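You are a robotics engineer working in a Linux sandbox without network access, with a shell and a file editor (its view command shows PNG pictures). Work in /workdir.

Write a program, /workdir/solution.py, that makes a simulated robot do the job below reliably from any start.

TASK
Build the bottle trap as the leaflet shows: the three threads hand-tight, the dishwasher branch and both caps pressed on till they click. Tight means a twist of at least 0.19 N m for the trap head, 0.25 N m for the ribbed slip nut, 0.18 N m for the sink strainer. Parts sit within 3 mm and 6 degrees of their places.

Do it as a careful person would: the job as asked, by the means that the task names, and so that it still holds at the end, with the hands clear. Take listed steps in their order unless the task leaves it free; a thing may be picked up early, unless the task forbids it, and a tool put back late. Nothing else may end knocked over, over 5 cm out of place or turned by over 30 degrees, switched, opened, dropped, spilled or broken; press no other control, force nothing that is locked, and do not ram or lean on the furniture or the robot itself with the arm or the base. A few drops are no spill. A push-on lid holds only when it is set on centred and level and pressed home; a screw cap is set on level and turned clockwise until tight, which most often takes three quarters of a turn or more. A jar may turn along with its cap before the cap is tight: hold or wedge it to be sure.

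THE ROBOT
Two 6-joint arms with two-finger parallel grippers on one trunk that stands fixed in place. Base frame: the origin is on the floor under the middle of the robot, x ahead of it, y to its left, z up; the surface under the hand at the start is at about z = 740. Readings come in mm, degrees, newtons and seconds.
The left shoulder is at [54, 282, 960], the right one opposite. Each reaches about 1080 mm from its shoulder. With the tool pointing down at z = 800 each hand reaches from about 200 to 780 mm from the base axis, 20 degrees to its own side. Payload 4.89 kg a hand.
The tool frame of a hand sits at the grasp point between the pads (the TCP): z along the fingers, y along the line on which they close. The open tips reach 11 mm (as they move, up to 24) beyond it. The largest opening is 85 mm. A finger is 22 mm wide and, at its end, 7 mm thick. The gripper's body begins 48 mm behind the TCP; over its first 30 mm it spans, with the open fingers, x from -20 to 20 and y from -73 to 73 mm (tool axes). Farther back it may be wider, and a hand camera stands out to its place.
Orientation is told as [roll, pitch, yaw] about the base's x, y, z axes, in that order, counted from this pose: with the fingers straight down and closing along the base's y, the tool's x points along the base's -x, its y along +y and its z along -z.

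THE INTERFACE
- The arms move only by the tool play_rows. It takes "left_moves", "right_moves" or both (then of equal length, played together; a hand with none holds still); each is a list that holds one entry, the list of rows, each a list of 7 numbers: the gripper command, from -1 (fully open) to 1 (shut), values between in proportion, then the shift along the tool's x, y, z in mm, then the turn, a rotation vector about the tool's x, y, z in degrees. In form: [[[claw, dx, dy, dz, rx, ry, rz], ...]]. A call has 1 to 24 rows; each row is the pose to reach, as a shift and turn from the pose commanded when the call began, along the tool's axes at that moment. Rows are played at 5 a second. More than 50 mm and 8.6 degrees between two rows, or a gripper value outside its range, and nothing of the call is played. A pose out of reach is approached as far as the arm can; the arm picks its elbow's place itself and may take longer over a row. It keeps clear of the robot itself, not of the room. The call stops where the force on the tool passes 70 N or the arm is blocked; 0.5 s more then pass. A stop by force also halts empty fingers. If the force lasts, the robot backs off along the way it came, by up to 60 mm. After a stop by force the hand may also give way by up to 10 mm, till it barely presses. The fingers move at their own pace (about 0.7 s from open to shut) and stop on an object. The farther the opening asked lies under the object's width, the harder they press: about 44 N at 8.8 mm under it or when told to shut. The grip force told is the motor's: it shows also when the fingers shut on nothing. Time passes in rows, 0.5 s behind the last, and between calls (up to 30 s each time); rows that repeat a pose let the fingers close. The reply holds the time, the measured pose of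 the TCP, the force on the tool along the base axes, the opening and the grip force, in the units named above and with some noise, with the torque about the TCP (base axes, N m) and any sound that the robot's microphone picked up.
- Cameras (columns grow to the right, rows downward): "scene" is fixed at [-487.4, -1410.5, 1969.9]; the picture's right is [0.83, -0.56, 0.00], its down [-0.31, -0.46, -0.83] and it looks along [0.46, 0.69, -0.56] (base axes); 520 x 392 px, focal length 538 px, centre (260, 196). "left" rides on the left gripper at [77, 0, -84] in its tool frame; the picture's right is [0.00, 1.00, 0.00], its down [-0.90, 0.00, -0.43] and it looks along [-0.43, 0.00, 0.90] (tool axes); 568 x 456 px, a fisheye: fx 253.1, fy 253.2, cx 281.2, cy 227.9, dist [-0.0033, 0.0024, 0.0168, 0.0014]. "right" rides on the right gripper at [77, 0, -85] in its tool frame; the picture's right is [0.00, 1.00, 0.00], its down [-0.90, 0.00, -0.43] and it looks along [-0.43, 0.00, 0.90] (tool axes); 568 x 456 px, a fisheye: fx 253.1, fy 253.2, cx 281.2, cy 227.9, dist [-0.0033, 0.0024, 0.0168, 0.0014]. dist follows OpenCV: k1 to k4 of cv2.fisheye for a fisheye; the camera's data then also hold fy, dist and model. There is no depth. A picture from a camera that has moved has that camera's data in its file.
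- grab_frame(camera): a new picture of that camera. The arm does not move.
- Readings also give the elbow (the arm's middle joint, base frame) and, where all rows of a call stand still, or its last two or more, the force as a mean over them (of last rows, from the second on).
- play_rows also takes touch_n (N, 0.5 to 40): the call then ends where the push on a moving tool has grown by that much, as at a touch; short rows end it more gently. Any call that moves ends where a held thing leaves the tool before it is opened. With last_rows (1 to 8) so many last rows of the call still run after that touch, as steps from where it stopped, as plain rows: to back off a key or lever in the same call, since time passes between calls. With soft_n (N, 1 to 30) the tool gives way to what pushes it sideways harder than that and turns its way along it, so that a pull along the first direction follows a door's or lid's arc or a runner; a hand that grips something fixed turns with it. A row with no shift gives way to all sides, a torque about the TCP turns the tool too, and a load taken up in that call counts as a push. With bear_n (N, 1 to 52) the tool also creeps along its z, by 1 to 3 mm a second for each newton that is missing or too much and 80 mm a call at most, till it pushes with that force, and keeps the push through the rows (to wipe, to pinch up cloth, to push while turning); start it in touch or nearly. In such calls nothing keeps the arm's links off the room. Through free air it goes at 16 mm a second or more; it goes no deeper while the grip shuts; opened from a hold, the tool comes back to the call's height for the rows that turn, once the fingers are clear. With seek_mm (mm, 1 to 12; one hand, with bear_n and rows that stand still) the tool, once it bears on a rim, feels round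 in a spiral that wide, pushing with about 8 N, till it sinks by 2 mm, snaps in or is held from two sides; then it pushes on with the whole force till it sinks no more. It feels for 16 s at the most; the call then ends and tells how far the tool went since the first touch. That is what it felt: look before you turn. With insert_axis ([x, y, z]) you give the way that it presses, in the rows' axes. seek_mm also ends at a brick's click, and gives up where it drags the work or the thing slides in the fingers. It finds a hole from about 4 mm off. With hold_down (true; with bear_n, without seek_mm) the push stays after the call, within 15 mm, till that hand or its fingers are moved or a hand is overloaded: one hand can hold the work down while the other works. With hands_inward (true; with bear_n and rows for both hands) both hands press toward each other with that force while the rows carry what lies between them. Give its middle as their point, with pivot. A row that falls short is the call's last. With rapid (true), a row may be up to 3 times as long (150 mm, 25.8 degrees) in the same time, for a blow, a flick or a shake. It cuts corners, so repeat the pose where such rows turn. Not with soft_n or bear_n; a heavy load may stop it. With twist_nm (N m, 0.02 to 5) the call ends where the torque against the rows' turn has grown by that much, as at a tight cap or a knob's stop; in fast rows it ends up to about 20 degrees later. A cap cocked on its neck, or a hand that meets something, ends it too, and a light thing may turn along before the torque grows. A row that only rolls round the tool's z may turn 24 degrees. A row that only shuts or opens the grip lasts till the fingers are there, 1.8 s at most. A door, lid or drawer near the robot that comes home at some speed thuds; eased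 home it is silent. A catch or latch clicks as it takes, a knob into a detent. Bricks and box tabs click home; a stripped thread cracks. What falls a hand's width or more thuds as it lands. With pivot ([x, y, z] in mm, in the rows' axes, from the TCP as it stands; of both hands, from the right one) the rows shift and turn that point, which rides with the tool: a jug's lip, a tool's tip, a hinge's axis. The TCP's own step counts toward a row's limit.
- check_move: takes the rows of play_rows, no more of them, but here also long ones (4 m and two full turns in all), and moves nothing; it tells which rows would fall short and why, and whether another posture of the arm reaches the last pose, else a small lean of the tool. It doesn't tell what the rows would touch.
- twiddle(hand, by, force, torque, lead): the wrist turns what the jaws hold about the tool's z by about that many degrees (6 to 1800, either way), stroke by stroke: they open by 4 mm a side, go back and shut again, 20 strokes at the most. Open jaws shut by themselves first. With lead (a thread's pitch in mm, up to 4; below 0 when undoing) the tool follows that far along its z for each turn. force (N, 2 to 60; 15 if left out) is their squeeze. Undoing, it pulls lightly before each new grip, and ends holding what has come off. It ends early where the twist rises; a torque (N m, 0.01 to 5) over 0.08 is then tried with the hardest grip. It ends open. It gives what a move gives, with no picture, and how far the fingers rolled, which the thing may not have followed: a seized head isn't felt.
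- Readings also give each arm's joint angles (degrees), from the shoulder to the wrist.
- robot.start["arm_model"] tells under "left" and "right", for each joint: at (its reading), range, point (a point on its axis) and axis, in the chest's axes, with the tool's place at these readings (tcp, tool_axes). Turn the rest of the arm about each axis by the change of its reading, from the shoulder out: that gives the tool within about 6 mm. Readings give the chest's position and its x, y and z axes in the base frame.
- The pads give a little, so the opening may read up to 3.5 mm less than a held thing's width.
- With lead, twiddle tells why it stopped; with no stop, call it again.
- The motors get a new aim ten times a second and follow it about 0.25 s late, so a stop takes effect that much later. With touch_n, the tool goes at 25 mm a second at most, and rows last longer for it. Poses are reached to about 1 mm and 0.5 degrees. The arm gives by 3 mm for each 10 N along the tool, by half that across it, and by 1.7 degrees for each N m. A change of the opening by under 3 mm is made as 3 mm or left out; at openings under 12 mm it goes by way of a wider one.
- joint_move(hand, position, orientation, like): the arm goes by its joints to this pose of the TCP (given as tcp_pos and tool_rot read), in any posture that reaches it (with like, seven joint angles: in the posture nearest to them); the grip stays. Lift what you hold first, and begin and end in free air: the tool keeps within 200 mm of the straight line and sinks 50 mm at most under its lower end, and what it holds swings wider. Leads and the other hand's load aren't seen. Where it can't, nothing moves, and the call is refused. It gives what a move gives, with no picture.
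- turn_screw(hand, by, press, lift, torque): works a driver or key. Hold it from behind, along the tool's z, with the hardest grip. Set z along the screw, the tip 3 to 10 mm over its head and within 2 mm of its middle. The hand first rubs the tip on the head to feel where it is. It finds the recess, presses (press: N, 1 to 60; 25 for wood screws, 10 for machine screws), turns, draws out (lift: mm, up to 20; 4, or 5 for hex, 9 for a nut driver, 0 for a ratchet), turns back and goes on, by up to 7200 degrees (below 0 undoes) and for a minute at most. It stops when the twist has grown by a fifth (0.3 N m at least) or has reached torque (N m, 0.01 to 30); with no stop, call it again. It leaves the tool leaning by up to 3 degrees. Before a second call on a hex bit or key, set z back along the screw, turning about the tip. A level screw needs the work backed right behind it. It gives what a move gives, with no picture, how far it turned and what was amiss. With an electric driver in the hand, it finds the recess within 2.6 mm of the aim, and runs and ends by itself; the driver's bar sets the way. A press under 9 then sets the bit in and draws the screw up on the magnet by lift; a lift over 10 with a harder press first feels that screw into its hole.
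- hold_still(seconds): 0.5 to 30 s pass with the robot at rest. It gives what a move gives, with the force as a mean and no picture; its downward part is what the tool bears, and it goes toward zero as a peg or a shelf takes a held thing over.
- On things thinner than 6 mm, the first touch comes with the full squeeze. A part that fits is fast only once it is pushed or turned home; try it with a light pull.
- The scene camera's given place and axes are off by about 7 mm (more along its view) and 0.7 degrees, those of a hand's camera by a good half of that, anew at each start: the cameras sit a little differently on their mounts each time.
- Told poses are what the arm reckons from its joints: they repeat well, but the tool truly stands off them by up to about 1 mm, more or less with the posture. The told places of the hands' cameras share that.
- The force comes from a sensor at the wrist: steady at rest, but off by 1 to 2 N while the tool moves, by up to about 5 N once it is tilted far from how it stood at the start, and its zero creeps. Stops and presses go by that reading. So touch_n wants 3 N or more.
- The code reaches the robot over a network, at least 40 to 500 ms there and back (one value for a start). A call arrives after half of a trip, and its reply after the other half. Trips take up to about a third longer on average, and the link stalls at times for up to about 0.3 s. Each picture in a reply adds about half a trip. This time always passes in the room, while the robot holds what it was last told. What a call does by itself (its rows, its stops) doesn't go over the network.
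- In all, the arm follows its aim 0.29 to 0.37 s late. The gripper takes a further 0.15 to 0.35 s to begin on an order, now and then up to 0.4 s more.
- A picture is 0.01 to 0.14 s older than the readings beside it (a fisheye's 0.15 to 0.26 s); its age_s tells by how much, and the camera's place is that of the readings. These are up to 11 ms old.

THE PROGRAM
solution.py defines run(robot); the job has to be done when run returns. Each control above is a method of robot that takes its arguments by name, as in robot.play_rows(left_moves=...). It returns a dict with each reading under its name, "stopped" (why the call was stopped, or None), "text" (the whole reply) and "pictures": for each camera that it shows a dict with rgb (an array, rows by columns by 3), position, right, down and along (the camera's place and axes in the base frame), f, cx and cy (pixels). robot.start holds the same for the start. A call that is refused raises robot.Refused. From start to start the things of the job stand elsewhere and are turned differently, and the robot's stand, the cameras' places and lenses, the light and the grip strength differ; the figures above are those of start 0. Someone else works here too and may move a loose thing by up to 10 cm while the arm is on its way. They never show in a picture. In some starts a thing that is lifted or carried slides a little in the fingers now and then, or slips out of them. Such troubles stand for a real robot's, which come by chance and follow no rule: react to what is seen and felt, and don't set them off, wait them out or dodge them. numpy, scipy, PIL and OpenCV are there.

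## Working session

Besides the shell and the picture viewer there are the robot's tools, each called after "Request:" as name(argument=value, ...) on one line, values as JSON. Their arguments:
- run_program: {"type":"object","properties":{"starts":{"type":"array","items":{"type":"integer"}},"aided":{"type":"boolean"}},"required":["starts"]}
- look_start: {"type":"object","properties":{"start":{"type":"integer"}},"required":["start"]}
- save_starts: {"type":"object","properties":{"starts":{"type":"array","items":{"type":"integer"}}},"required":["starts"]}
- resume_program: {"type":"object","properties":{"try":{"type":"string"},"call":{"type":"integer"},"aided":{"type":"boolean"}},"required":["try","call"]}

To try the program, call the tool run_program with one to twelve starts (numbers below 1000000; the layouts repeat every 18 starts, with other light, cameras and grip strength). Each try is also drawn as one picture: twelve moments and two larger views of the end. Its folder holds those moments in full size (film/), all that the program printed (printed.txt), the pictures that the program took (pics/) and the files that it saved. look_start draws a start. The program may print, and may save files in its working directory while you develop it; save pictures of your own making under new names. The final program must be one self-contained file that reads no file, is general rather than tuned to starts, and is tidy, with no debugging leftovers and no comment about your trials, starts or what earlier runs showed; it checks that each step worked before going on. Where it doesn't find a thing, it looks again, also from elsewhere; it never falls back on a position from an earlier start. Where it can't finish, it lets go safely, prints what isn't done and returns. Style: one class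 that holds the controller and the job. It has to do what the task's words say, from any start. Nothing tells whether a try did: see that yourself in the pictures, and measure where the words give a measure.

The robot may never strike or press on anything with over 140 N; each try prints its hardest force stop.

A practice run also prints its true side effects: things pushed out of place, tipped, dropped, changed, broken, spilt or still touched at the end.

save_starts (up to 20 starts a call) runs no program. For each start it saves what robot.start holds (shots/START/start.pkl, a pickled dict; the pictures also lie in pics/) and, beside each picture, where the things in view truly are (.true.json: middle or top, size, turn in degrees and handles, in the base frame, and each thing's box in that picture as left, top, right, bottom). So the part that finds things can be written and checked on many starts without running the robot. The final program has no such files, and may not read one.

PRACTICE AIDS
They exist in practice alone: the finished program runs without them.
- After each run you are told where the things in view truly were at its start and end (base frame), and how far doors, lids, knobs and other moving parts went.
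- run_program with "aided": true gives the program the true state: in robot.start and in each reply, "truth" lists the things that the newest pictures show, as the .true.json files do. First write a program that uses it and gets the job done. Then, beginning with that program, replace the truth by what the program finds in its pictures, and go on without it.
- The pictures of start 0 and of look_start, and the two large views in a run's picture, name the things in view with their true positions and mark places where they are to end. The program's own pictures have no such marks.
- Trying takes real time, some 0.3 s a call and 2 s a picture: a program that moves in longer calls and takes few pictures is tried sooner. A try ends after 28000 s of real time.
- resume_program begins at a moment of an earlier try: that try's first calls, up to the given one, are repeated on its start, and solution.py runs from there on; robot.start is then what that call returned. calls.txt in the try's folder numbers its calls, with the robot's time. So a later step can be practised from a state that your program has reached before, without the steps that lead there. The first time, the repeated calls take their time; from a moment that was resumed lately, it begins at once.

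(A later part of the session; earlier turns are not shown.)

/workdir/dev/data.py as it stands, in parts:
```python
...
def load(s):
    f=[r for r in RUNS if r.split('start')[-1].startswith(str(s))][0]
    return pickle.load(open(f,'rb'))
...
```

```bash
cd /workdir; ls dev dev/src; cat dev/ctl.py
```

```text
dev:
__pycache__
base.py
core.py
ctl.py
data.py
exp.py
eye.py
logs.sh
measure.py
models.py
seq.py
show.py
sides.py
src
viz.py

dev/src:
import numpy as np, os, pickle, time
from scipy.spatial.transform import Rotation as Rot
UP=np.array([0,0,1.]); CAM=np.array([77,0,-84.])
LOG=open('log.txt','w')
def log(*a): print(*a,file=LOG,flush=True)
def startno(): return int(os.getcwd().split('start')[-1].split('_')[0])
def turn(axis,deg): return Rot.from_rotvec(np.asarray(axis,float)*deg,degrees=True).as_matrix()
def rpy(a): return Rot.from_euler('xyz',a,degrees=True).as_matrix()@np.diag([-1.,1,-1])
def down(yaw,pitch=0): return rpy([0,pitch,yaw])
def heading(deg): return np.array([np.cos(np.radians(deg)),np.sin(np.radians(deg)),0])
def wrap(a): return (a+180)%360-180
def tip(gap): return np.sqrt(57.15**2-(gap/2-5)**2)-32.3
class Ctl:
    def __init__(s,robot,model=None):
        s.r=robot; s.now=robot.start; s.shots=[]; s.T={}; s.n=0
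        model=robot.start.get('arm_model') or pickle.load(open('/workdir/shots/0/start.pkl','rb'))['arm_model']
        s.arm={}
        for h,side in(('left',1),('right',-1)):
            m=model[h]; P=np.array(m['point']); n=np.array(m['axis'][1]); flat=lambda v:np.linalg.norm(v-n*(v@n))
            s.arm[h]=dict(side=side,base=P[0]+s.now['chest position'],offset=abs((P[5]-P[0])@n),upper=flat(P[3]-P[1]),fore=flat(P[4]-P[3]),
                wrist=abs((P[6]-P[5])@m['axis'][5]),tool=abs((np.array(m['tcp'])-P[5])@m['axis'][6]),range=np.delete(m['range'],2,0))
        s.gap={h:(s.now[h+'_finger_gap'] if s.now[h+'_finger_force']<3 else s.now[h+'_finger_gap']-s.now[h+'_finger_force']/4) for h in s.arm}
        s.aim={h:s.pose(h) for h in s.arm}; s.upd(robot.start)
    def upd(s,o): s.T.update({t['name']:t for t in o.get('truth',[])})
    def pose(s,h): return np.array(s.now[h+'_tcp_pos']),rpy(s.now[h+'_tool_rot'])
    def ik(s,h,p,R):
        a=s.arm[h]; z=R[:,2]; W=p-a['tool']*z-a['base']; rho=np.hypot(W[0],W[1])
        if rho<a['offset']+100: return None
        psi=np.degrees(np.arctan2(W[1],W[0])+a['side']*np.arcsin(a['offset']/rho)); f,n=heading(psi),heading(psi+90)
        w=np.cross(z,n); w/=np.linalg.norm(w)+1e-9
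        Q=W-a['wrist']*w; r,hh=Q@f,Q[2]; c=(r*r+hh*hh-a['upper']**2-a['fore']**2)/(2*a['upper']*a['fore'])
        if abs(c)>1: return None
        e=np.arccos(c); sh=np.arctan2(r,hh)-np.arctan2(a['fore']*np.sin(e),a['upper']+a['fore']*c)
        roll=np.arctan2(R[:,0]@np.cross(w,z),-R[:,0]@w)
        return np.array([-a['side']*psi,*np.degrees([sh,e,sh+e+np.arctan2(w[2],w@f),np.arccos(-a['side']*(z@n)),-a['side']*roll])])
    def slack(s,h,q):
        if q is None: return -99
        r=s.arm[h]['range']; return min((q-r[:,0]).min(),(r[:,1]-q).min(),q[4]-15)
    def path(s,h,p,R,step=40,start=None):
        p0,R0=start or s.aim[h]; p=np.array(p,float)
        ax=np.cross(R0[:,2],R[:,2]); swing=np.degrees(np.arctan2(np.linalg.norm(ax),R0[:,2]@R[:,2])); ax/=np.linalg.norm(ax)+1e-12
        roll=Rot.from_matrix((turn(ax,swing)@R0).T@R).as_rotvec(degrees=True)[2]
        for rl in(roll,roll-360*np.sign(roll)):
            n=int(np.ceil(max(1,1.3*np.linalg.norm(p-p0)/step,1.3*np.hypot(swing,rl)/8.4)))
            t=np.arange(1,n+1)/n; t=t-0.3*np.sin(2*np.pi*t)/(2*np.pi)
            poses=[(p0+(p-p0)*u,turn(ax,swing*u)@R0@turn(UP,rl*u)) for u in t]
            q=[s.ik(h,*x) for x in [(p0,R0)]+poses]
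            if all(s.slack(h,x)>0.5 for x in q[1:]) and q[0] is not None and np.abs(np.diff(q,axis=0)).max()<60: return poses
        return None
    def play(s,h,poses,**k):
        p0,R0=s.aim[h]; g=float(np.clip(1-2*s.gap[h]/85,-1,1)); s.n+=1
        rows=[[g,*map(float,R0.T@(p-p0)),*map(float,Rot.from_matrix(R0.T@R).as_rotvec(degrees=True))] for p,R in poses]
        s.now=s.r.play_rows(**{h+'_moves':[rows]},**k); s.upd(s.now)
        s.aim[h]=s.pose(h) if s.now['stopped'] else poses[-1]
        if not k and np.linalg.norm(s.now[h+'_ft_force'])<3:
            p,R=s.aim[h]; q,Q=s.pose(h); w=1 if np.linalg.norm(q-p)>1.5 else 0.25*(np.linalg.norm(p-p0)>3)
            s.aim[h]=(p+w*(q-p),R@turn(Rot.from_matrix(R.T@Q).as_rotvec(degrees=True),w))
        if 'bear_n' in k and not s.now['stopped']:
            p,R=s.aim[h]; s.aim[h]=(p+R[:,2]*((s.pose(h)[0]-0.5*np.array(s.now[h+'_ft_force'])-p)@R[:,2]),R)
        return s.now['stopped']
    def go(s,h,p,R=None,step=40,**k):
        poses=s.path(h,p,s.aim[h][1] if R is None else R,step)
        if poses is None: raise RuntimeError('no path %s %s'%(h,p))
        for i in range(0,len(poses),20):
            if s.play(h,poses[i:i+20],**k): return s.now['stopped']
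    def shift(s,h,d,step=40,**k): return s.go(h,s.aim[h][0]+d,None,step,**k)
    def still(s,h,n=2,**k): return s.play(h,[s.aim[h]]*n,**k)
    def grip(s,h,gap): s.gap[h]=gap; s.still(h); return s.now[h+'_finger_gap']
    def roll(s,h,deg,rate=20,**k):
        p,R=s.aim[h]; n=int(np.ceil(abs(deg)/rate)); g=float(np.clip(1-2*s.gap[h]/85,-1,1)); s.n+=1
        s.now=s.r.play_rows(**{h+'_moves':[[[g,0,0,0,0,0,float(deg*(i+1)/n)] for i in range(n)]]},**k); s.upd(s.now)
        s.aim[h]=s.pose(h) if s.now['stopped'] else (p,R@turn(UP,deg))
        if 'bear_n' in k and not s.now['stopped']:
            p,R=s.aim[h]; s.aim[h]=(p+R[:,2]*((s.pose(h)[0]-0.5*np.array(s.now[h+'_ft_force'])-p)@R[:,2]),R)
        return s.now['stopped']
    def j7(s,h): return -s.arm[h]['side']*s.now[h+'_joint angles'][6]
    def snap(s,h,tag=''):
        o=s.r.grab_frame(camera=h); s.upd(o); s.n+=1
        p=dict(o['pictures'][h]); p['tag']=tag; p['hand']=h
        if h!='scene': p['tcp'],p['R']=s.pose(h); p['gap']=s.now[h+'_finger_gap']
        p['truth']=o.get('truth'); s.shots.append(p); pickle.dump(s.shots,open('shots.pkl','wb')); return p
    def look(s,h,t,yaw,elev,dist,tag='',snap=True):
        R=down(yaw,-(90-elev)+10); v=heading(yaw)*np.cos(np.radians(elev))-UP*np.sin(np.radians(elev))
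        s.go(h,np.array(t)-v*dist-R@CAM,R)
        if snap: return s.snap(h,tag)
    def rep(s,h,tag=''):
        L=s.now
        extra=[l.replace('the force on the tool changed by as much as was asked','touch').split('; the commanded')[0] for l in L['text'].split('\n') if not l.startswith(('left_','right_','chest','time_s','left joints','right joints'))]
        f=lambda v:','.join('%g'%x for x in v)
        log(f"{s.n} {tag} p={f(L[h+'_tcp_pos'])} r={f(L[h+'_tool_rot'])} F={f(L[h+'_ft_force'])} Mz={L[h+'_moment'][2]} g={L[h+'_finger_gap']}/{L[h+'_finger_force']}",*extra)
    def show(s,*names):
        for n in names:
            if n in s.T: t=s.T[n]; log('   TRUTH',n,t['centre'],'yaw',t['yaw'],'tilt',t['tilt'],t['foot_top_z'])
    def xy(s,n,off=0):
        t=s.T[n]; return np.array(t['centre'][:2])+off*heading(t['yaw'])[:2]
```

```bash
cd /workdir; cat dev/eye.py
```

```text
import numpy as np, cv2
from types import SimpleNamespace as Record
from scipy.spatial.transform import Rotation
from scipy.ndimage import maximum_filter
UP=np.array([0,0,1.]); TABLE,BOARD=740.,752.
def unit(v): return v/(np.linalg.norm(v,axis=-1,keepdims=True)+1e-12)
def turn(axis,deg=1): return Rotation.from_rotvec(np.asarray(axis,float)*deg,degrees=True).as_matrix()
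def heading(d): return np.array([np.cos(np.radians(d)),np.sin(np.radians(d)),0])
def post(r,z0,z1,bore=0,x=0,y=0): return [x,y,z0,x,y,z1,r,bore]
def pipe(r,x0,x1,z,bore=0): return [x0,0,z,x1,0,z,r,bore]
def placed(rods,p,R): return np.c_[rods[:,:3]@R.T+p,rods[:,3:6]@R.T+p,rods[:,6:]]
def tip(gap): return np.sqrt(57.15**2-(gap/2-5)**2)-32.3
def tilt(R): return np.degrees(np.arccos(np.clip(R[2,2],-1,1)))
PLATE=[(-55,-70,12),(55,-70,12),(55,70,12),(-55,70,12)]
PALE=[(-9,9),(-.27,.12),(.055,.6)]
COL=dict(pale=PALE,grey=[(-9,.15),(-.27,.12),(.06,.6)],dark=[(-9,0),(-.27,.17),(.06,.7)],green=[(-9,9),(-9,-.22),(-9,.4)],black=[(-9,-.65),(-.2,.3),(-.2,9)],
  yellow=[(-9,9),(-9,.25),(-9,-.35)],red=[(-9,9),(.35,9),(-.55,9)],blue=[(-9,9),(-9,9),(.45,9)],slate=[(-9,9),(-.6,.1),(.12,9)])
LYING=[(90,0)]
PARTS={
'trap bowl stand':('slate',[post(32,12,32),post(25,32,78,21.5)]+[[*PLATE[i-1],*PLATE[i],0,0] for i in range(4)],[]),
'catch cup':('green',[post(20.8,0,66,17.6)],LYING),
'bowl seal':('black',[post(24.9,0,6.2,21.4)],[]),
'trap head':('pale',[post(29,0,24,25.4),post(25.4,24,58),post(20.4,58,74,16.4),pipe(14,20,92,41,11),post(11.7,50,70,8.3,x=64)],[(96,83),(96,-83),(113,87),(113,-87)]),
'vent float':('yellow',[post(7.4,0,22.7),post(6.2,22.7,24)],LYING),
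'vent cap':('grey',[post(15.4,0,24.5,12.6),post(14,24.5,26)],LYING),
'dip tube':('pale',[post(16,0,165,13)],LYING),
'slip washer':('red',[post(20.2,0,8,16.3)],[]),
'ribbed slip nut':('pale',[post(24.3,0,22,16.3)],LYING),
'dishwasher branch':('pale',[post(20,0,40.5),post(23.9,40.5,44.3),post(16.5,44.3,47.3,14),pipe(8.5,18,56,30),post(8.5,30,54,5.8,x=56)],[(86,100),(86,-100)]),
'spigot cap':('dark',[post(12.4,0,19,9.3),post(11.5,19,20)],LYING),
'strainer gasket':('blue',[post(23.9,0,7,17.6)],[]),
'sink strainer':('pale',[post(13.5,0,16),post(24,16,19,10.5),post(24,19,38,22.8),post(28.9,38,40,22.8)],[(180,0),(77,0)]),
'strainer insert':('pale',[post(20.4,0,13.5,19),post(3,2,27),post(8,27,36.5)],[(115,0)]),
}
def rims(rods,n=16,radius=6):
    axis=unit(rods[:,3:6]-rods[:,:3]); u=unit(np.cross(axis,[.31,.53,.79])); w=np.linspace(0,2*np.pi,n,endpoint=False)[:,None,None]
    ring=(rods[:,radius,None]*(np.cos(w)*u+np.sin(w)*np.cross(axis,u))).swapaxes(0,1)
    return np.concatenate([rods[:,None,:3]+ring,rods[:,None,3:6]+ring],1)
def blocked(points,eye,rods):
    a,axis=rods[:,:3],rods[:,3:6]-rods[:,:3]; length=np.linalg.norm(axis,axis=1); axis=unit(axis)
    o=points[:,None]-a; d=unit(eye-points)[:,None]
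    oz,dz=(o*axis).sum(2),(d*axis).sum(2)+1e-9
    A=1-dz**2+1e-9; B=(o*d).sum(2)-oz*dz; C=(o*o).sum(2)-oz**2
    root=np.sqrt(np.maximum(B*B-A*(C-np.maximum(rods[:,6]-0.15,0)**2),0)); t0,t1=(0.05-oz)/dz,(length-0.05-oz)/dz
    enter,leave=np.maximum(np.maximum((-B-root)/A,np.minimum(t0,t1)),0.1),np.minimum((-B+root)/A,np.maximum(t0,t1))
    widest=np.maximum(*(A*t*t+2*B*t+C for t in(enter,leave)))
    return ((enter<leave)&(widest>(rods[:,7]+.15)**2)).any(1)
def outline(rods,eye):
    P,T,K=[],[],[]
    for i,rod in enumerate(rods):
        a,b,r,bore=rod[:3],rod[3:6],rod[6],rod[7]; axis=unit(b-a)
        side=unit(np.cross(axis,eye-a)+1e-9); front=np.cross(side,axis)
        near=(eye-a)@axis>(b-a)@axis/2
        for j,(c,rad) in enumerate(((a,r),(b,r),(a,bore*(not near)),(b,bore*near))):
            if rad:
                w=np.linspace(0,2*np.pi,int(16+2*rad),endpoint=False)[:,None]
                P.append(c+rad*(np.cos(w)*front+np.sin(w)*side)); T.append(np.cos(w)*side-np.sin(w)*front); K+= [i*5+j]*len(w)
        k=r/max((eye-a)@front,1e-6); n=int(np.linalg.norm(b-a)/3)
        if k<1 and n:
            for s in((-1,1) if r else (1,)):
                P.append(a+(b-a)*(np.arange(n)[:,None]+.5)/n+r*(k*front+s*np.sqrt(1-k*k)*side)); T.append(np.tile(axis,(n,1))); K+=[i*5+4]*n
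    return np.vstack(P),np.vstack(T),np.array(K)
def finger_boxes(gap):
    h,t=gap/2,tip(gap); out=[]
    for s in(-1,1):
        out.append([[x,s*y,z] for x in(-11,11) for y,z in((h,t),(h+7,t),(h,t-38),(h+14,t-38))])
        out.append([[x,s*y,z] for x in(-20,20) for y,z in((h,t-36),(h+16,t-36),(4,-75),(h/3+58,-62))])
    out.append([[x,y,z] for x in(-38,38) for y in(-45,45) for z in(-70,-90)])
    return np.array(out,float)
def paint(img,shapes,value):
    for pts in shapes: cv2.fillConvexPoly(img,cv2.convexHull((pts*8).round().astype(np.int32)),value,shift=3)
class Eye:
    def __init__(s):
        s.fix={'left':np.zeros(6),'right':np.zeros(6)}; s.wood={}
        s.parts={n:Record(name=n,colour=np.array(COL[c]),rods=np.array(r,float),rests=[(0,0)]+rest,p=None,R=None) for n,(c,r,rest) in PARTS.items()}
    def camera(s,v,fix=None):
        fix=s.fix[v.hand] if fix is None else fix
        return v.position+fix[:3]@v.axes,turn(fix[3:6])@v.axes
    def project(s,v,X,fix=None):
        eye,axes=s.camera(v,fix); c=(X-eye)@axes.T; r=np.hypot(c[...,0],c[...,1])+1e-9; th=np.minimum(np.arctan2(r,c[...,2]),1.4)
        th=th*np.polyval([*v.dist[::-1],1],th*th)
        return c[...,:2]*(th/r)[...,None]*v.f+v.centre
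    def sample(s,v,img,X): return cv2.remap(img,s.project(v,X).astype(np.float32),None,cv2.INTER_LINEAR)
    def view(s,p):
        v=Record(hand=p['hand'],position=np.array(p['position']),axes=np.array([p['right'],p['down'],p['along']]),f=np.array([p['f'],p['fy']]),centre=np.array([p['cx'],p['cy']]),dist=list(p['dist']),tcp=p['tcp'],R=p['R'],tag=p['tag'],T=p['T'],rgb=p['rgb'])
        rgb=cv2.GaussianBlur(p['rgb'].astype(np.float32),(0,0),0.6)+8; H,W=rgb.shape[:2]
        free=np.zeros((H,W),np.uint8); cv2.circle(free,(W//2,H//2),280,1,-1)
        paint(free,s.project(v,finger_boxes(p['gap'])@v.R.T+v.tcp),0)
        v.free=cv2.erode(free,np.ones((5,5)),borderValue=0)
        if v.hand not in s.wood:
            px=rgb[:H//2,W//4:-W//4].reshape(-1,3); s.wood[v.hand]=np.median(px,0)
        rgb/=s.wood[v.hand]
        v.tones=rgb@np.array([[.33,-1.2,1.5],[.34,-1.2,-1.5],[.33,2.4,0]],np.float32)
        v.hues=np.log(rgb)@np.array([[1/3,1,-.5],[1/3,-1,-.5],[1/3,0,1]],np.float32)
        wood=cv2.medianBlur(np.clip(v.hues[...,2]*400+128,68,140).astype(np.uint8),61)/np.float32(400)-.32
        v.hues[...,2]+=.25*np.clip(-v.hues[...,0]-.6,0,.8)-wood
        return v
    def edges(s,v,rods,reach,others=None,shift=0):
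        eye=s.camera(v)[0]; X,T,K=outline(rods,eye); uv=s.project(v,X)
        n=unit(s.project(v,X+0.1*T)-uv)[:,::-1]*[1,-1]
        at=np.clip(uv.round().astype(int),0,np.array(v.free.shape[::-1])-1)
        ok=(v.free[at[:,1],at[:,0]]>0)&~blocked(X,eye,rods if others is None else np.vstack([rods,others]))
        X,uv,n,K=X[ok],uv[ok],n[ok],K[ok]
        if len(X)<8: return None
        span=np.ceil(1.5*shift+2.5*reach+1); d=np.arange(-span,span+.1,.5)
        at=(uv[:,None]+d[:,None]*n[:,None]).astype(np.float32)
        g=np.linalg.norm(np.gradient(cv2.remap(v.tones,at,None,cv2.INTER_CUBIC,borderMode=cv2.BORDER_REPLICATE),.5,axis=1),axis=2)
        g=g/(g+0.08); rows=np.arange(len(X)); mid=np.zeros(len(X))
        if shift:
            grid=np.mgrid[-shift:shift+.1,-shift:shift+.1].reshape(2,-1)
            ridge=g-cv2.blur(g,(13,1))
            mid=n@grid[:,ridge[rows[:,None],np.round(2*(n@grid+span)).astype(int)].sum(0).argmax()]
        peak=(g[:,1:-1]>=g[:,:-2])&(g[:,1:-1]>g[:,2:])
        k=1+(g[:,1:-1]*peak*np.exp(-.5*((d[1:-1]-mid[:,None])/reach)**2)).argmax(1)
        a,b,c=g[rows,k-1],g[rows,k],g[rows,k+1]
        off=d[k]+np.clip(.25*(a-c)/(a-2*b+c-1e-9),-.25,.25)
        w=np.clip((b-0.15)/0.4,0,1)*np.exp(-.5*((off-mid)/(1.5*reach))**2)
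        return Record(v=v,X=X,n=n,at=((uv*n).sum(1)+off),w=w,off=off,K=K)
    def fit(s,rods,p,R,views,spread,others=None,shift=4,lens=None,steps=(2,1.5,1,1)):
        p0,R0=p,R; x=np.zeros(6+6*bool(lens)); scale=np.r_[spread,[4,4,4,.5,.5,.5]][:len(x)]
        mid=rods[:,:6].reshape(-1,3).mean(0); c0=p0+R0@mid
        if lens: x[6:]=s.fix[lens]
        for i,reach in enumerate(steps):
            found=[m for m in(s.edges(v,placed(rods,p,R),reach,others,shift*(i==0)) for v in views) if m]
            if not found: return p0,R0,0,[]
            for m in found: m.local=(m.X-p)@R-mid
            def miss(x):
                P,Q=c0+x[:3],turn(x[3:6])@R0
                e=np.concatenate([np.sqrt(m.w)*((s.project(m.v,m.local@Q.T+P,x[6:] if lens else None)*m.n).sum(1)-m.at) for m in found])
                return np.r_[e/(1+(e/(.7*reach))**2)**.25,1.5*x/scale]
            for _ in range(2):
                e=miss(x); J=np.array([(miss(x+1e-3*u)-e)/1e-3 for u in np.eye(len(x))]).T
                x=x-np.linalg.lstsq(J,e,rcond=None)[0]
            R=turn(x[3:6])@R0; p=c0+x[:3]-R@mid
            if lens: s.fix[lens]=x[6:]
        return p,R,np.concatenate([m.w*(abs(m.off)<1) for m in found]).mean(),found
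    # ---- coarse
    def level(s,p):
        q=(p-s.origin)@s.square
        return BOARD if abs(q[0]-55)<255 and abs(q[1])<350 else TABLE
    def evidence(s,part,v,known):
        lo,hi=part.colour.T; e=np.clip((np.minimum(v.hues-lo,hi-v.hues)/[.2,.07,.06]).min(2),-1,1).astype(np.float32)
        seen=v.free.copy()
        for rods in known: paint(seen,s.project(v,rims(rods)),0)
        for quad in s.blind:
            X=np.concatenate([np.linspace(a,b,20) for a,b in zip(quad,np.roll(quad,1,0))])
            cv2.fillPoly(seen,[s.project(v,X).round().astype(np.int32)],0)
        return np.dstack([np.where(seen,e,np.minimum(e,0)*v.free),seen]).astype(np.float32)
    def match(s,part,views,maps,centre,turns,reach):
        """best shift for each orientation"""
        mid=part.rods[:,:6].reshape(-1,3).mean(0); shapes=[placed(part.rods,-R@mid,R) for R in turns]
        rise=-rims(shapes[0])[...,2].min(); centre=np.array([*centre[:2],s.level(centre)+rise+(8 if part.rods[0,5]<10 else 0)])
        size=np.linalg.norm(rims(shapes[0]),axis=2).max(); cell=np.clip(size/16,1,3); n=int(reach/cell); total=0
        pts=[(rims(r)+centre,rims(r,radius=7)+centre) for r in shapes]
        for v,e in zip(views,maps):
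            eye=s.camera(v)[0]; flat=lambda X:(eye+(X-eye)*(centre[2]-eye[2])/np.minimum(X[...,2:]-eye[2],-30)-centre)[...,1::-1]/cell
            m=int(max(abs(flat(a)).max() for a,_ in pts)+4); g=np.arange(-m-n,m+n+1)*cell
            img=s.sample(v,e[...,0],centre+np.stack(np.broadcast_arrays(g[:,None],g,0),-1)); out=[]
            for (a,b),rods in zip(pts,shapes):
                body=np.zeros((2*m+1,)*2,np.float32); paint(body,flat(a)+m,1); band=cv2.dilate(body,np.ones((5,5)))-body
                if len(rods)==1 and rods[0,7] and rods[0,5]>rods[0,2]+1: paint(body,flat(b[:,16:])+m,0)
                out.append(cv2.matchTemplate(img,body/body.sum()-band/band.sum(),cv2.TM_CCORR)/2)
            total=total+np.array(out)/len(views)
        i,j,k=np.unravel_index(total.argmax(),total.shape)
        return total.max(),centre+[(j-n)*cell,(k-n)*cell,0],turns[i]
    def guesses(s,part,views,known,keep=3):
        maps=[s.evidence(part,v,known) for v in views]
        grid=np.stack(np.broadcast_arrays(np.arange(-230,170,4.)[:,None],np.arange(-580,520,4.),0),-1)@s.square.T+s.origin
        heat=0
        for z in (12,35,150)[:2+(part.rods[0,5]>100)]:
            e=sum(s.sample(v,m,grid+z*UP)*m_w for v,m,m_w in zip(views,maps,[np.exp(-((grid-v.position)[...,:2]**2).sum(2,keepdims=True)/300**2) for v in views]))
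            heat=np.maximum(heat,cv2.GaussianBlur(np.maximum(e[...,0]/(e[...,1]+.3),0),(0,0),min(part.rods[:,6].max()/8,3)))
        seeds=sorted(zip(*np.nonzero((heat==maximum_filter(heat,13))&(heat>.08))),key=lambda k:-heat[k])[:12]
        mid=part.rods[:,:6].reshape(-1,3).mean(0); out=[]; branched=abs(part.rods[:,3]).max()>0
        for k in seeds:
            near=sorted(range(len(views)),key=lambda i:np.linalg.norm((views[i].position-grid[k])[:2])+500*(1-s.sample(views[i],maps[i],grid[k][None,None]+20*UP)[0,0,1]))[:3]
            V,E=[views[i] for i in near],[maps[i] for i in near]
            for lean,roll in part.rests:
                rest=turn([0,1,0],lean)@turn(UP,roll); yaws=range(0,180 if lean==90 else 360,20) if branched or lean%180 else [0]
                out.append((*s.match(part,V,E,grid[k],[turn(UP,y)@rest for y in yaws],15+abs(part.rods[:,:6]).max()/2.5),V,E,len(yaws)>1))
        best=[]
        for _,c,R,V,E,spin in sorted(out,key=lambda o:-o[0])[:2*keep]:
            for fan in(6,2): score,c,R=s.match(part,V,E,c,[turn(UP,y*fan)@R for y in(range(-2,3) if spin else [0])],12)
            if not any(np.linalg.norm(c-o[1]-o[2]@mid)<8 and abs(tilt(R)-tilt(o[2]))<5 and (not branched or np.trace(R.T@o[2])>2.8) for o in best): best.append((score,c-R@mid,R,V))
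        return sorted(best,key=lambda o:-o[0])[:keep]
def draw(e,v,rods,p,R,half=70,n=420,at=None):
    c=e.project(v,np.array(at if at is not None else placed(rods,p,R)[:,:6].reshape(-1,3).mean(0)))
    k=n/(2*half); M=np.array([[k,0,n/2-k*c[0]],[0,k,n/2-k*c[1]]])
    im=cv2.warpAffine(v.rgb[...,::-1],M,(n,n),flags=cv2.INTER_CUBIC).copy()
    m=e.edges(v,placed(rods,p,R),1)
    if m:
        for q,w,o in zip(e.project(v,m.X),m.w,m.off):
            q=(q*k+M[:,2]); cv2.circle(im,(int(round(q[0])),int(round(q[1]))),1,(0,255,0) if w>.4 and abs(o)<1 else (0,0,255),-1)
    return im
```

```bash
cd /workdir; cat dev/seq.py; cat /tmp/d.py; cat /tmp/cal.py; cat dev/data.py dev/models.py dev/viz.py dev/logs.sh
```

```text
from ctl import *
class Seq(Ctl):
    def pick(c,h,n,ztip,w,yaw,squeeze=4,up=1000,off=0,extra=14):
        z=ztip+tip(w); c.gap[h]=min(85,w+extra); P=c.xy(n,off)
        c.go(h,[*P,max(c.aim[h][0][2],up)],down(yaw)); P=c.xy(n,off); c.go(h,[*P,z+50]); P=c.xy(n,off)
        if c.go(h,[*P,z],touch_n=6): c.rep(h,'!!! bump')
        c.grip(h,w-squeeze); c.rep(h,'grip '+n); z=c.pose(h)[0][2]-c.T[n]['foot_top_z'][0]
        c.shift(h,[0,0,12],step=5); c.go(h,[*P,up],step=20); c.show(n); return z
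    def lower(c,h,n,xy,z,zfrom,zto,yaw,touch=5):
        c.go(h,[*xy,max(c.aim[h][0][2],z+zfrom+10)],down(yaw),step=20); c.go(h,[*xy,z+zfrom],step=20)
        c.go(h,[*xy,z+zto],step=6,touch_n=touch); c.rep(h,'lowered, base z %.1f'%(c.pose(h)[0][2]-z)); c.show(n)
    def let(c,h,n,up=40,d=10):
        p=c.pose(h)[0]; c.grip(h,c.now[h+'_finger_gap']+d); c.go(h,p+[0,0,up],step=20); c.show(n)
    def screw(c,h,n,xy,w,T=0.3,bear=8,fast=700):
        tot=0; Y=lambda:[c.T[k]['yaw'] for k in('trap bowl stand','trap head','dip tube','dishwasher branch',n)]
        for i in range(20):
            if 165-c.j7(h)<60:
                p=c.pose(h)[0]; c.grip(h,w+12); c.go(h,p); c.roll(h,-165-c.j7(h),24); c.grip(h,w-10)
            room=165-c.j7(h); a=c.j7(h)
            if tot<fast-20: st=c.roll(h,min(room,fast-tot),16,bear_n=bear)
            else: st=c.roll(h,min(room,96),4,bear_n=bear,twist_nm=0.1)
            tot+=c.j7(h)-a; c.rep(h,'turn %d %s'%(tot,Y())); c.show(n)
            if st: break
        for t in T:
            p=c.pose(h)[0]; c.grip(h,w+12); c.go(h,p)
            if c.j7(h)>100: c.roll(h,-90,24)
            c.grip(h,w-10); c.still(h,bear_n=bear+4); c.rep(h,'ready')
            a=c.j7(h); c.roll(h,36,1.5,bear_n=bear+4,twist_nm=t); tot+=c.j7(h)-a; c.rep(h,'T %.2f tot %d %s'%(t,tot,Y())); c.show(n)
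    def press(c,h,n,z):
        for i in range(10):
            p=c.pose(h)[0]; c.shift(h,[0,0,-2]); c.rep(h,'press %.1f'%(c.pose(h)[0][2]-z))
            if 'snap' in c.now['text']: break
            if c.now[h+'_ft_force'][2]>36: break
        c.shift(h,[0,0,c.now[h+'_ft_force'][2]*0.3])
    def left(c):
        h='left'; S=c.xy('trap bowl stand')
        z=c.pick(h,'catch cup',818-9,42,90,up=930); c.lower(h,'catch cup',S,z,836,768,0); c.let(h,'catch cup',80)
        z=c.pick(h,'bowl seal',754,50,90,squeeze=0.6,up=870)
        c.go(h,[*S,870],step=15); c.go(h,[*S,831+tip(50)],step=3); c.let(h,'bowl seal',80)
        z=c.pick(h,'trap head',826-12,40.8,90,squeeze=10,up=940,off=-31.5)
        c.lower(h,'trap head',S,z,845,815,85); c.screw(h,'trap head',S,40.8,0.36); c.let(h,'trap head',80)
        V=c.xy('trap head',63.5-31.5); c.look(h,[*V,890],0,90,150,'vent'); c.look(h,[*S,894],0,90,150,'head')
        y=c.T['trap head']['yaw']+180
        z=c.pick(h,'vent float',776-8,15,0,up=950); c.lower(h,'vent float',V,z,895,860,y); c.let(h,'vent float',60); c.look(h,[*V,890],0,90,150,'vent')
        z=c.pick(h,'vent cap',778-13,31,90,squeeze=10,up=960); c.lower(h,'vent cap',V,z,900,860,y); c.press(h,'vent cap',z); c.let(h,'vent cap',80)
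        c.go(h,[450,400,1050],down(0))
    def right(c):
        h='right'; S=c.xy('trap bowl stand')
        z=c.pick(h,'dip tube',905-20,32,0,squeeze=8,up=1080); c.lower(h,'dip tube',S,z,900,770,0); c.let(h,'dip tube',60)
        top=c.T['dip tube']['foot_top_z'][1]; up=top+70
        z=c.pick(h,'slip washer',759,40.5,0,up=up); c.lower(h,'slip washer',S,z,top+5,top-30,0); c.let(h,'slip washer',60)
        z=c.pick(h,'ribbed slip nut',756,49,0,squeeze=10,up=up); c.lower(h,'ribbed slip nut',S,z,top+5,870,0)
        c.screw(h,'ribbed slip nut',S,49,0.33); c.let(h,'ribbed slip nut',100); c.show('dip tube','slip washer')
    def right2(c):
        h='right'; S=c.xy('trap bowl stand'); top=c.T['dip tube']['foot_top_z'][1]; up=top+100
        y=c.T['dishwasher branch']['yaw']
        z=c.pick(h,'dishwasher branch',806-14,48,y,squeeze=10,up=up,off=20); c.lower(h,'dishwasher branch',S,z,top+5,top-40,-90); c.press(h,'dishwasher branch',z); c.let(h,'dishwasher branch',60)
        top=c.T['dishwasher branch']['foot_top_z'][1]; up=top+80
        V=c.xy('dishwasher branch',-5); c.look(h,[*V,top],0,90,150,'branch')
    def right3(c):
        h='right'; S=c.xy('dip tube'); top=c.T['dishwasher branch']['foot_top_z'][1]; up=top+80
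        V=c.xy('dishwasher branch',-35.5)
        z=c.pick(h,'spigot cap',760-11,25,0,squeeze=10,up=up); c.lower(h,'spigot cap',V,z,top+5,top-40,-90); c.press(h,'spigot cap',z); c.let(h,'spigot cap',60)
        z=c.pick(h,'strainer gasket',756,48,0,squeeze=4,up=up); c.lower(h,'strainer gasket',S,z,top+10,top-10,0); c.let(h,'strainer gasket',60)
        z=c.pick(h,'sink strainer',792-10,58,90,squeeze=10,up=up+30); c.lower(h,'sink strainer',S,z,top+10,top-30,0)
        c.screw(h,'sink strainer',S,58,[0.2,0.26,0.35,0.5],fast=400); c.let(h,'sink strainer',60); top=c.T['sink strainer']['foot_top_z'][1]
        c.look(h,[*S,top],0,90,150,'strainer')
        z=c.pick(h,'strainer insert',789-9,15,0,up=top+70); c.lower(h,'strainer insert',S,z,top+5,top-40,0); c.let(h,'strainer insert',60)
        c.look(h,[*S,top],0,90,150,'strainer'); c.look(h,[*S,930],20,15,230,'side')
import sys,time; sys.path.insert(0,'/workdir/dev')
from viz import sheet,label; from data import *; from eye import *
F=pickle.load(open('/tmp/fix.pkl','rb')); ims=[]
for s in [int(a) for a in sys.argv[1:]] or STARTS:
  S=load(s); e=Eye(); e.fix=F[s]; t0=time.time()
  for h in('left','right'): e.view([p for p in S if p['tag']=='calib' and p['hand']==h][0])
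  V=[e.view(p) for p in S if p['tag'] in('survey','calib')]; T=V[-1].T
  o=e.origin=np.array([*T['trap bowl stand']['centre'][:2],752.]); e.square=np.eye(3)
  e.blind=[o+np.array(q,float) for q in([(105,-213,0),(105,213,0),(302,213,267),(302,-213,267)],[(-215,-900,-12),(-215,900,-12),(-700,900,-12),(-700,-900,-12)],[(-57,-72,12),(57,-72,12),(57,72,12),(-57,72,12)])]
  known=[placed(e.parts['trap bowl stand'].rods[:2],o,np.eye(3))]
  for n in ['catch cup','bowl seal','vent float','slip washer','strainer gasket','trap head','dishwasher branch','sink strainer','ribbed slip nut','dip tube','strainer insert','vent cap','spigot cap']:
    part=e.parts[n]
    out=[]
    for sc,p,R,W in e.guesses(part,V,known):
        a=.01 if tilt(R)<1 else 8
        q,Q,sup,_=e.fit(part.rods,p,R,W,[9,9,3,a,a,8],shift=3)
        c=(rims(placed(part.rods,q,Q)).reshape(-1,3)-q)@Q; c=q+Q@(c.max(0)+c.min(0))/2
        d=np.linalg.norm(c-T[n]['centre'])
        out.append((sc+sup,f"[{sc:.2f} {sup:.2f} d={d:.0f} t{tilt(Q):.0f}]",d,q,Q,W))
    out.sort(key=lambda o:-o[0]); bad=not out or out[0][2]>6 or abs(abs(tilt(out[0][4])-90)-abs(T[n]['tilt']-90))>8
    if bad or len(sys.argv)>1 or out[0][0]<1.2: print(s,n[-12:],'t',T[n]['tilt'],*[o[1] for o in out],'BAD' if bad else '')
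    if out and out[0][0]>1.1: known.append(placed(part.rods,*out[0][3:5]))
    if out and n=='trap head': Q=out[0][4]; print('  head tilt %.1f roll %.1f'%(tilt(Q),np.degrees(np.arctan2(Q[2,1],-Q[2,0]))),out[0][1])
    if bad and out: ims.append(label(draw(e,out[0][5][0],part.rods,out[0][3],out[0][4],70,280),f'{s} {n}'))
  print(s,'time',round(time.time()-t0,1))
if ims: sheet(ims[:24],6,'/tmp/a.png')
import sys; sys.path.insert(0,'/workdir/dev')
from data import *; from measure import *; from models import *
out={}
for s in STARTS:
  S=load(s); e=Eye()
  for h in('left','right'):
    V=[e.view(p) for p in S if p['hand']==h and p['tag'] in('survey','calib')][1:]
    p=np.array([*V[0].T['trap bowl stand']['centre'][:2],752.]); sp=[9,9,.3,.01,.01,3]
    q,R,sc,f=e.fit(M['trap bowl stand'],p,np.eye(3),V,sp,shift=9,lens=h,steps=(2,2,1.5,1,1))
    print(s,h,(q-p).round(2),e.fix[h].round(2),round(sc,2))
  out[s]=e.fix
pickle.dump(out,open('/tmp/fix.pkl','wb'))
import pickle,glob,numpy as np
RUNS=sorted(glob.glob('/workdir/runs/02[01]_start*/shots.pkl'))
def load(s):
    f=[r for r in RUNS if r.split('start')[-1].startswith(str(s))][0]
    return pickle.load(open(f,'rb'))
STARTS=[int(r.split('start')[-1].split('/')[0]) for r in RUNS]
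from core import *
c=[(-55,-70,12),(55,-70,12),(55,70,12),(-55,70,12)]
M={
'trap bowl stand':[post(32,12,32),post(25,32,78,21.5)]+[line(c[i-1],c[i]) for i in range(4)],
'catch cup':[post(21,0,66,18)],
'bowl seal':[post(25,0,6,21.5)],
'trap head':[post(29,0,24,25.4),post(25.4,24,57),post(20.4,57,74,16.5),pipe(14,20,92,41,11),post(12,50,70,8,x=64)],
'vent float':[post(7.5,0,24)],
'vent cap':[post(15.5,0,26)],
'dip tube':[post(16,0,165,13.5)],
'slip washer':[post(20.25,0,8,16.25)],
'ribbed slip nut':[post(24.3,0,22,16.5)],
'dishwasher branch':[post(20,0,40),post(24,40,44),post(16.5,44,47,14),pipe(8.5,18,56,30),post(8.5,30,54,6,x=56)],
'spigot cap':[post(12.5,0,20)],
'strainer gasket':[post(24,0,7,17.5)],
'sink strainer':[post(13.5,0,16),post(24,16,37.5),post(29,37.5,40,22.5)],
'strainer insert':[post(20.5,0,10),post(3,10,27),post(8,27,37)],
}
M={k:np.array(v,float) for k,v in M.items()}
def heading(d): return np.array([np.cos(np.radians(d)),np.sin(np.radians(d)),0])
def truepose(t):
    n=t['name']; p=np.array([*t['centre'][:2],t['foot_top_z'][0]]); y=t['yaw']
    if n=='trap head': return p-31.5*heading(y),turn(UP,y)
    if n=='dishwasher branch': return p+20*heading(y),turn(UP,y+180)
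    return p,np.eye(3)
import numpy as np, cv2, pickle
def proj(p,X):
    X=np.asarray(X,float); A=np.array([p['right'],p['down'],p['along']])
    c=(X-p['position'])@A.T
    r=np.hypot(c[...,0],c[...,1])+1e-12; th=np.arctan2(r,c[...,2]); k=p['dist']; t2=th*th
    td=th*(1+t2*(k[0]+t2*(k[1]+t2*(k[2]+t2*k[3]))))
    return np.stack([p['f']*td*c[...,0]/r+p['cx'],p['fy']*td*c[...,1]/r+p['cy']],-1)
def crop(p,t,half=50,n=440,grid=True):
    t=np.array(t,float); v=t-p['position']; v/=np.linalg.norm(v)
    r=-np.array(p['right']); r=r-v*(r@v); r/=np.linalg.norm(r); d=np.cross(v,r)
    a=np.linspace(-half,half,n)
    X=t+a[None,:,None]*r+a[:,None,None]*d
    uv=proj(p,X).astype(np.float32)
    im=cv2.remap(p['rgb'],uv[...,0],uv[...,1],cv2.INTER_CUBIC)[...,::-1].copy()
    def P(X):
        X=np.asarray(X,float)-p['position']; D=np.linalg.norm(t-p['position']); s=D/(X@v)
        return np.stack([(X@r)*s,(X@d)*s],-1)/half*(n-1)/2+(n-1)/2
    if grid:
        for k in range(-int(half//10),int(half//10)+1):
            u=int(round((k*10/half+1)*(n-1)/2)); cv2.line(im,(u,0),(u,6),(0,0,255),1); cv2.line(im,(0,u),(6,u),(0,0,255),1)
    return im,P
def sheet(ims,cols,path):
    h=max(i.shape[0] for i in ims); w=max(i.shape[1] for i in ims)
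    ims=[cv2.copyMakeBorder(i,0,h-i.shape[0],0,w-i.shape[1],0) for i in ims]
    while len(ims)%cols: ims.append(np.zeros_like(ims[0]))
    cv2.imwrite(path,np.vstack([np.hstack(ims[i:i+cols]) for i in range(0,len(ims),cols)]))
def label(im,s):
    cv2.putText(im,s,(10,22),0,0.55,(0,0,0),3); cv2.putText(im,s,(10,22),0,0.55,(0,255,255),1); return im
for d in /workdir/runs/$1_*; do echo $d; cut -c1-170 $d/log.txt | sed 's/ (left hand)//; s/ (right hand)//; s/stopped in //' | tail -n +${2:-1}; done
```

View /workdir/start0/pics/000_scene.png

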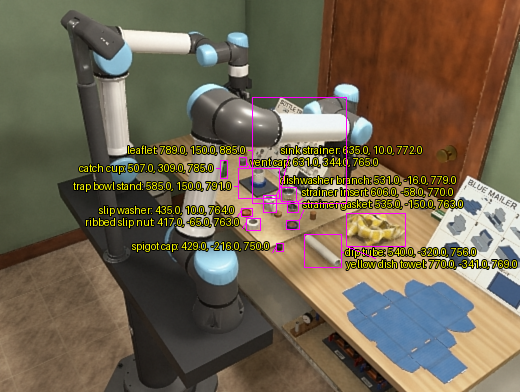

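```bash
cd /workdir; ls shots runs | head -80; python3 -c "
import pickle,numpy as np,glob
for s in range(18):
    d=pickle.load(open(f'shots/{s}/start.pkl','rb')); print(s,d['left_tcp_pos'],d['left_tool_rot'],d['right_tcp_pos'],d['right_tool_rot'],list(d['pictures']),d['chest position'])
print(list(d['pictures']['scene']),list(d['pictures']['left']))
"; ls shots/0 shots/0/pics
```

```text
runs:
002_start0
003_start0
004_start14
005_start14
006_start14
006_start32
006_start50
007_start14
007_start32
007_start50
008_start14
008_start32
008_start50
009_start14
009_start32
009_start50
010_start14
010_start32
010_start50
010_start68
011_start14
011_start32
011_start50
011_start68
012_start32
013_start32
014_start32
015_start14
015_start50
016_start14
017_start12
017_start30
017_start48
017_start66
018_start14
019_start14
020_start108
020_start109
020_start110
020_start111
020_start112
020_start113
020_start114
020_start115
020_start116
021_start117
021_start119
021_start121
021_start125

shots:
0
1
10
11
12
13
14
15
16
17
2
3
4
5
6
7
8
9
0 [565.6, 265.4, 1062.9] [0.0, 0.0, 0.0] [638.0, -258.0, 1022.2] [0.0, 0.0, -0.1] ['scene', 'right', 'left'] [-0.0, 0.1, 960.1]
1 [657.9, 209.0, 1047.0] [0.0, -0.1, 0.1] [692.7, -361.9, 1004.8] [-0.2, -0.2, 0.1] ['scene', 'right', 'left'] [0.0, 0.1, 960.3]
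2 [474.6, -10.3, 1098.1] [0.0, 0.1, 0.1] [636.8, -494.5, 1092.2] [0.0, 0.0, 0.0] ['scene', 'right', 'left'] [-0.1, 0.1, 960.1]
3 [558.2, 52.0, 1059.5] [0.0, 0.0, 0.0] [530.9, -331.0, 1025.6] [0.0, 0.0, 0.0] ['scene', 'right', 'left'] [0.0, -0.1, 960.1]
4 [553.1, 91.3, 1069.6] [0.0, 0.1, 0.0] [649.6, -463.3, 1053.7] [0.0, 0.0, 0.0] ['scene', 'right', 'left'] [0.1, 0.2, 960.0]
5 [547.4, 122.0, 1077.5] [0.0, 0.1, 0.1] [600.3, -458.9, 1031.4] [0.0, 0.0, 0.0] ['scene', 'right', 'left'] [-0.2, 0.1, 960.1]
6 [538.6, 155.4, 1044.2] [0.0, -0.1, -0.1] [544.4, -272.8, 1031.8] [0.0, 0.1, 0.1] ['scene', 'right', 'left'] [-0.0, 0.1, 960.0]
7 [558.0, 53.0, 1065.2] [0.0, 0.0, 0.0] [526.4, -439.3, 1103.7] [0.0, 0.0, 0.0] ['scene', 'right', 'left'] [0.1, 0.2, 960.0]
8 [541.4, 147.9, 1069.7] [-0.1, 0.0, 0.0] [596.8, -385.7, 1042.1] [-0.1, 0.0, 0.0] ['scene', 'right', 'left'] [0.0, -0.0, 959.9]
9 [545.4, 129.0, 1055.6] [0.1, 0.0, 0.0] [580.0, -410.2, 1094.1] [0.0, 0.0, 0.0] ['scene', 'right', 'left'] [0.1, -0.2, 959.9]
10 [542.1, 142.2, 1100.8] [-0.1, 0.0, 0.1] [560.7, -312.6, 1039.7] [0.0, 0.0, 0.0] ['scene', 'right', 'left'] [-0.0, -0.0, 960.1]
11 [557.1, 63.3, 1055.7] [0.0, 0.0, 0.1] [611.5, -525.0, 1033.3] [0.0, 0.0, 0.0] ['scene', 'right', 'left'] [-0.1, 0.1, 960.0]
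12 [554.5, 282.1, 1053.4] [0.0, 0.0, 0.0] [507.6, -237.2, 1069.9] [0.0, 0.1, 0.0] ['scene', 'right', 'left'] [-0.0, -0.2, 960.0]
13 [559.0, 44.7, 1083.2] [0.1, 0.0, 0.0] [566.4, -442.9, 1063.8] [0.0, 0.0, 0.0] ['scene', 'right', 'left'] [0.0, 0.1, 959.9]
14 [548.9, 116.3, 1047.9] [0.0, 0.0, 0.1] [660.8, -395.8, 1076.1] [0.0, 0.0, 0.0] ['scene', 'right', 'left'] [-0.0, -0.0, 959.9]
15 [670.0, 184.0, 1019.2] [0.0, 0.0, 0.1] [539.2, -356.6, 1012.0] [0.0, 0.0, 0.0] ['scene', 'right', 'left'] [-0.0, 0.1, 959.9]
16 [593.0, 297.9, 1009.2] [0.0, 0.0, 0.0] [613.2, -213.5, 1076.8] [0.0, 0.0, 0.0] ['scene', 'right', 'left'] [0.1, -0.1, 959.9]
17 [564.7, 315.8, 1087.6] [0.0, 0.0, 0.0] [620.8, -170.5, 1024.7] [0.0, 0.1, 0.1] ['scene', 'right', 'left'] [0.1, 0.1, 960.0]
['position', 'right', 'down', 'along', 'f', 'cx', 'cy', 'age_s', 'rgb'] ['position', 'right', 'down', 'along', 'f', 'cx', 'cy', 'fy', 'dist', 'model', 'age_s', 'rgb']
shots/0:
pics
start.pkl

shots/0/pics:
000_left.json
000_left.png
000_left.true.json
000_right.json
000_right.png
000_right.true.json
000_scene.json
000_scene.png
000_scene.true.json
```

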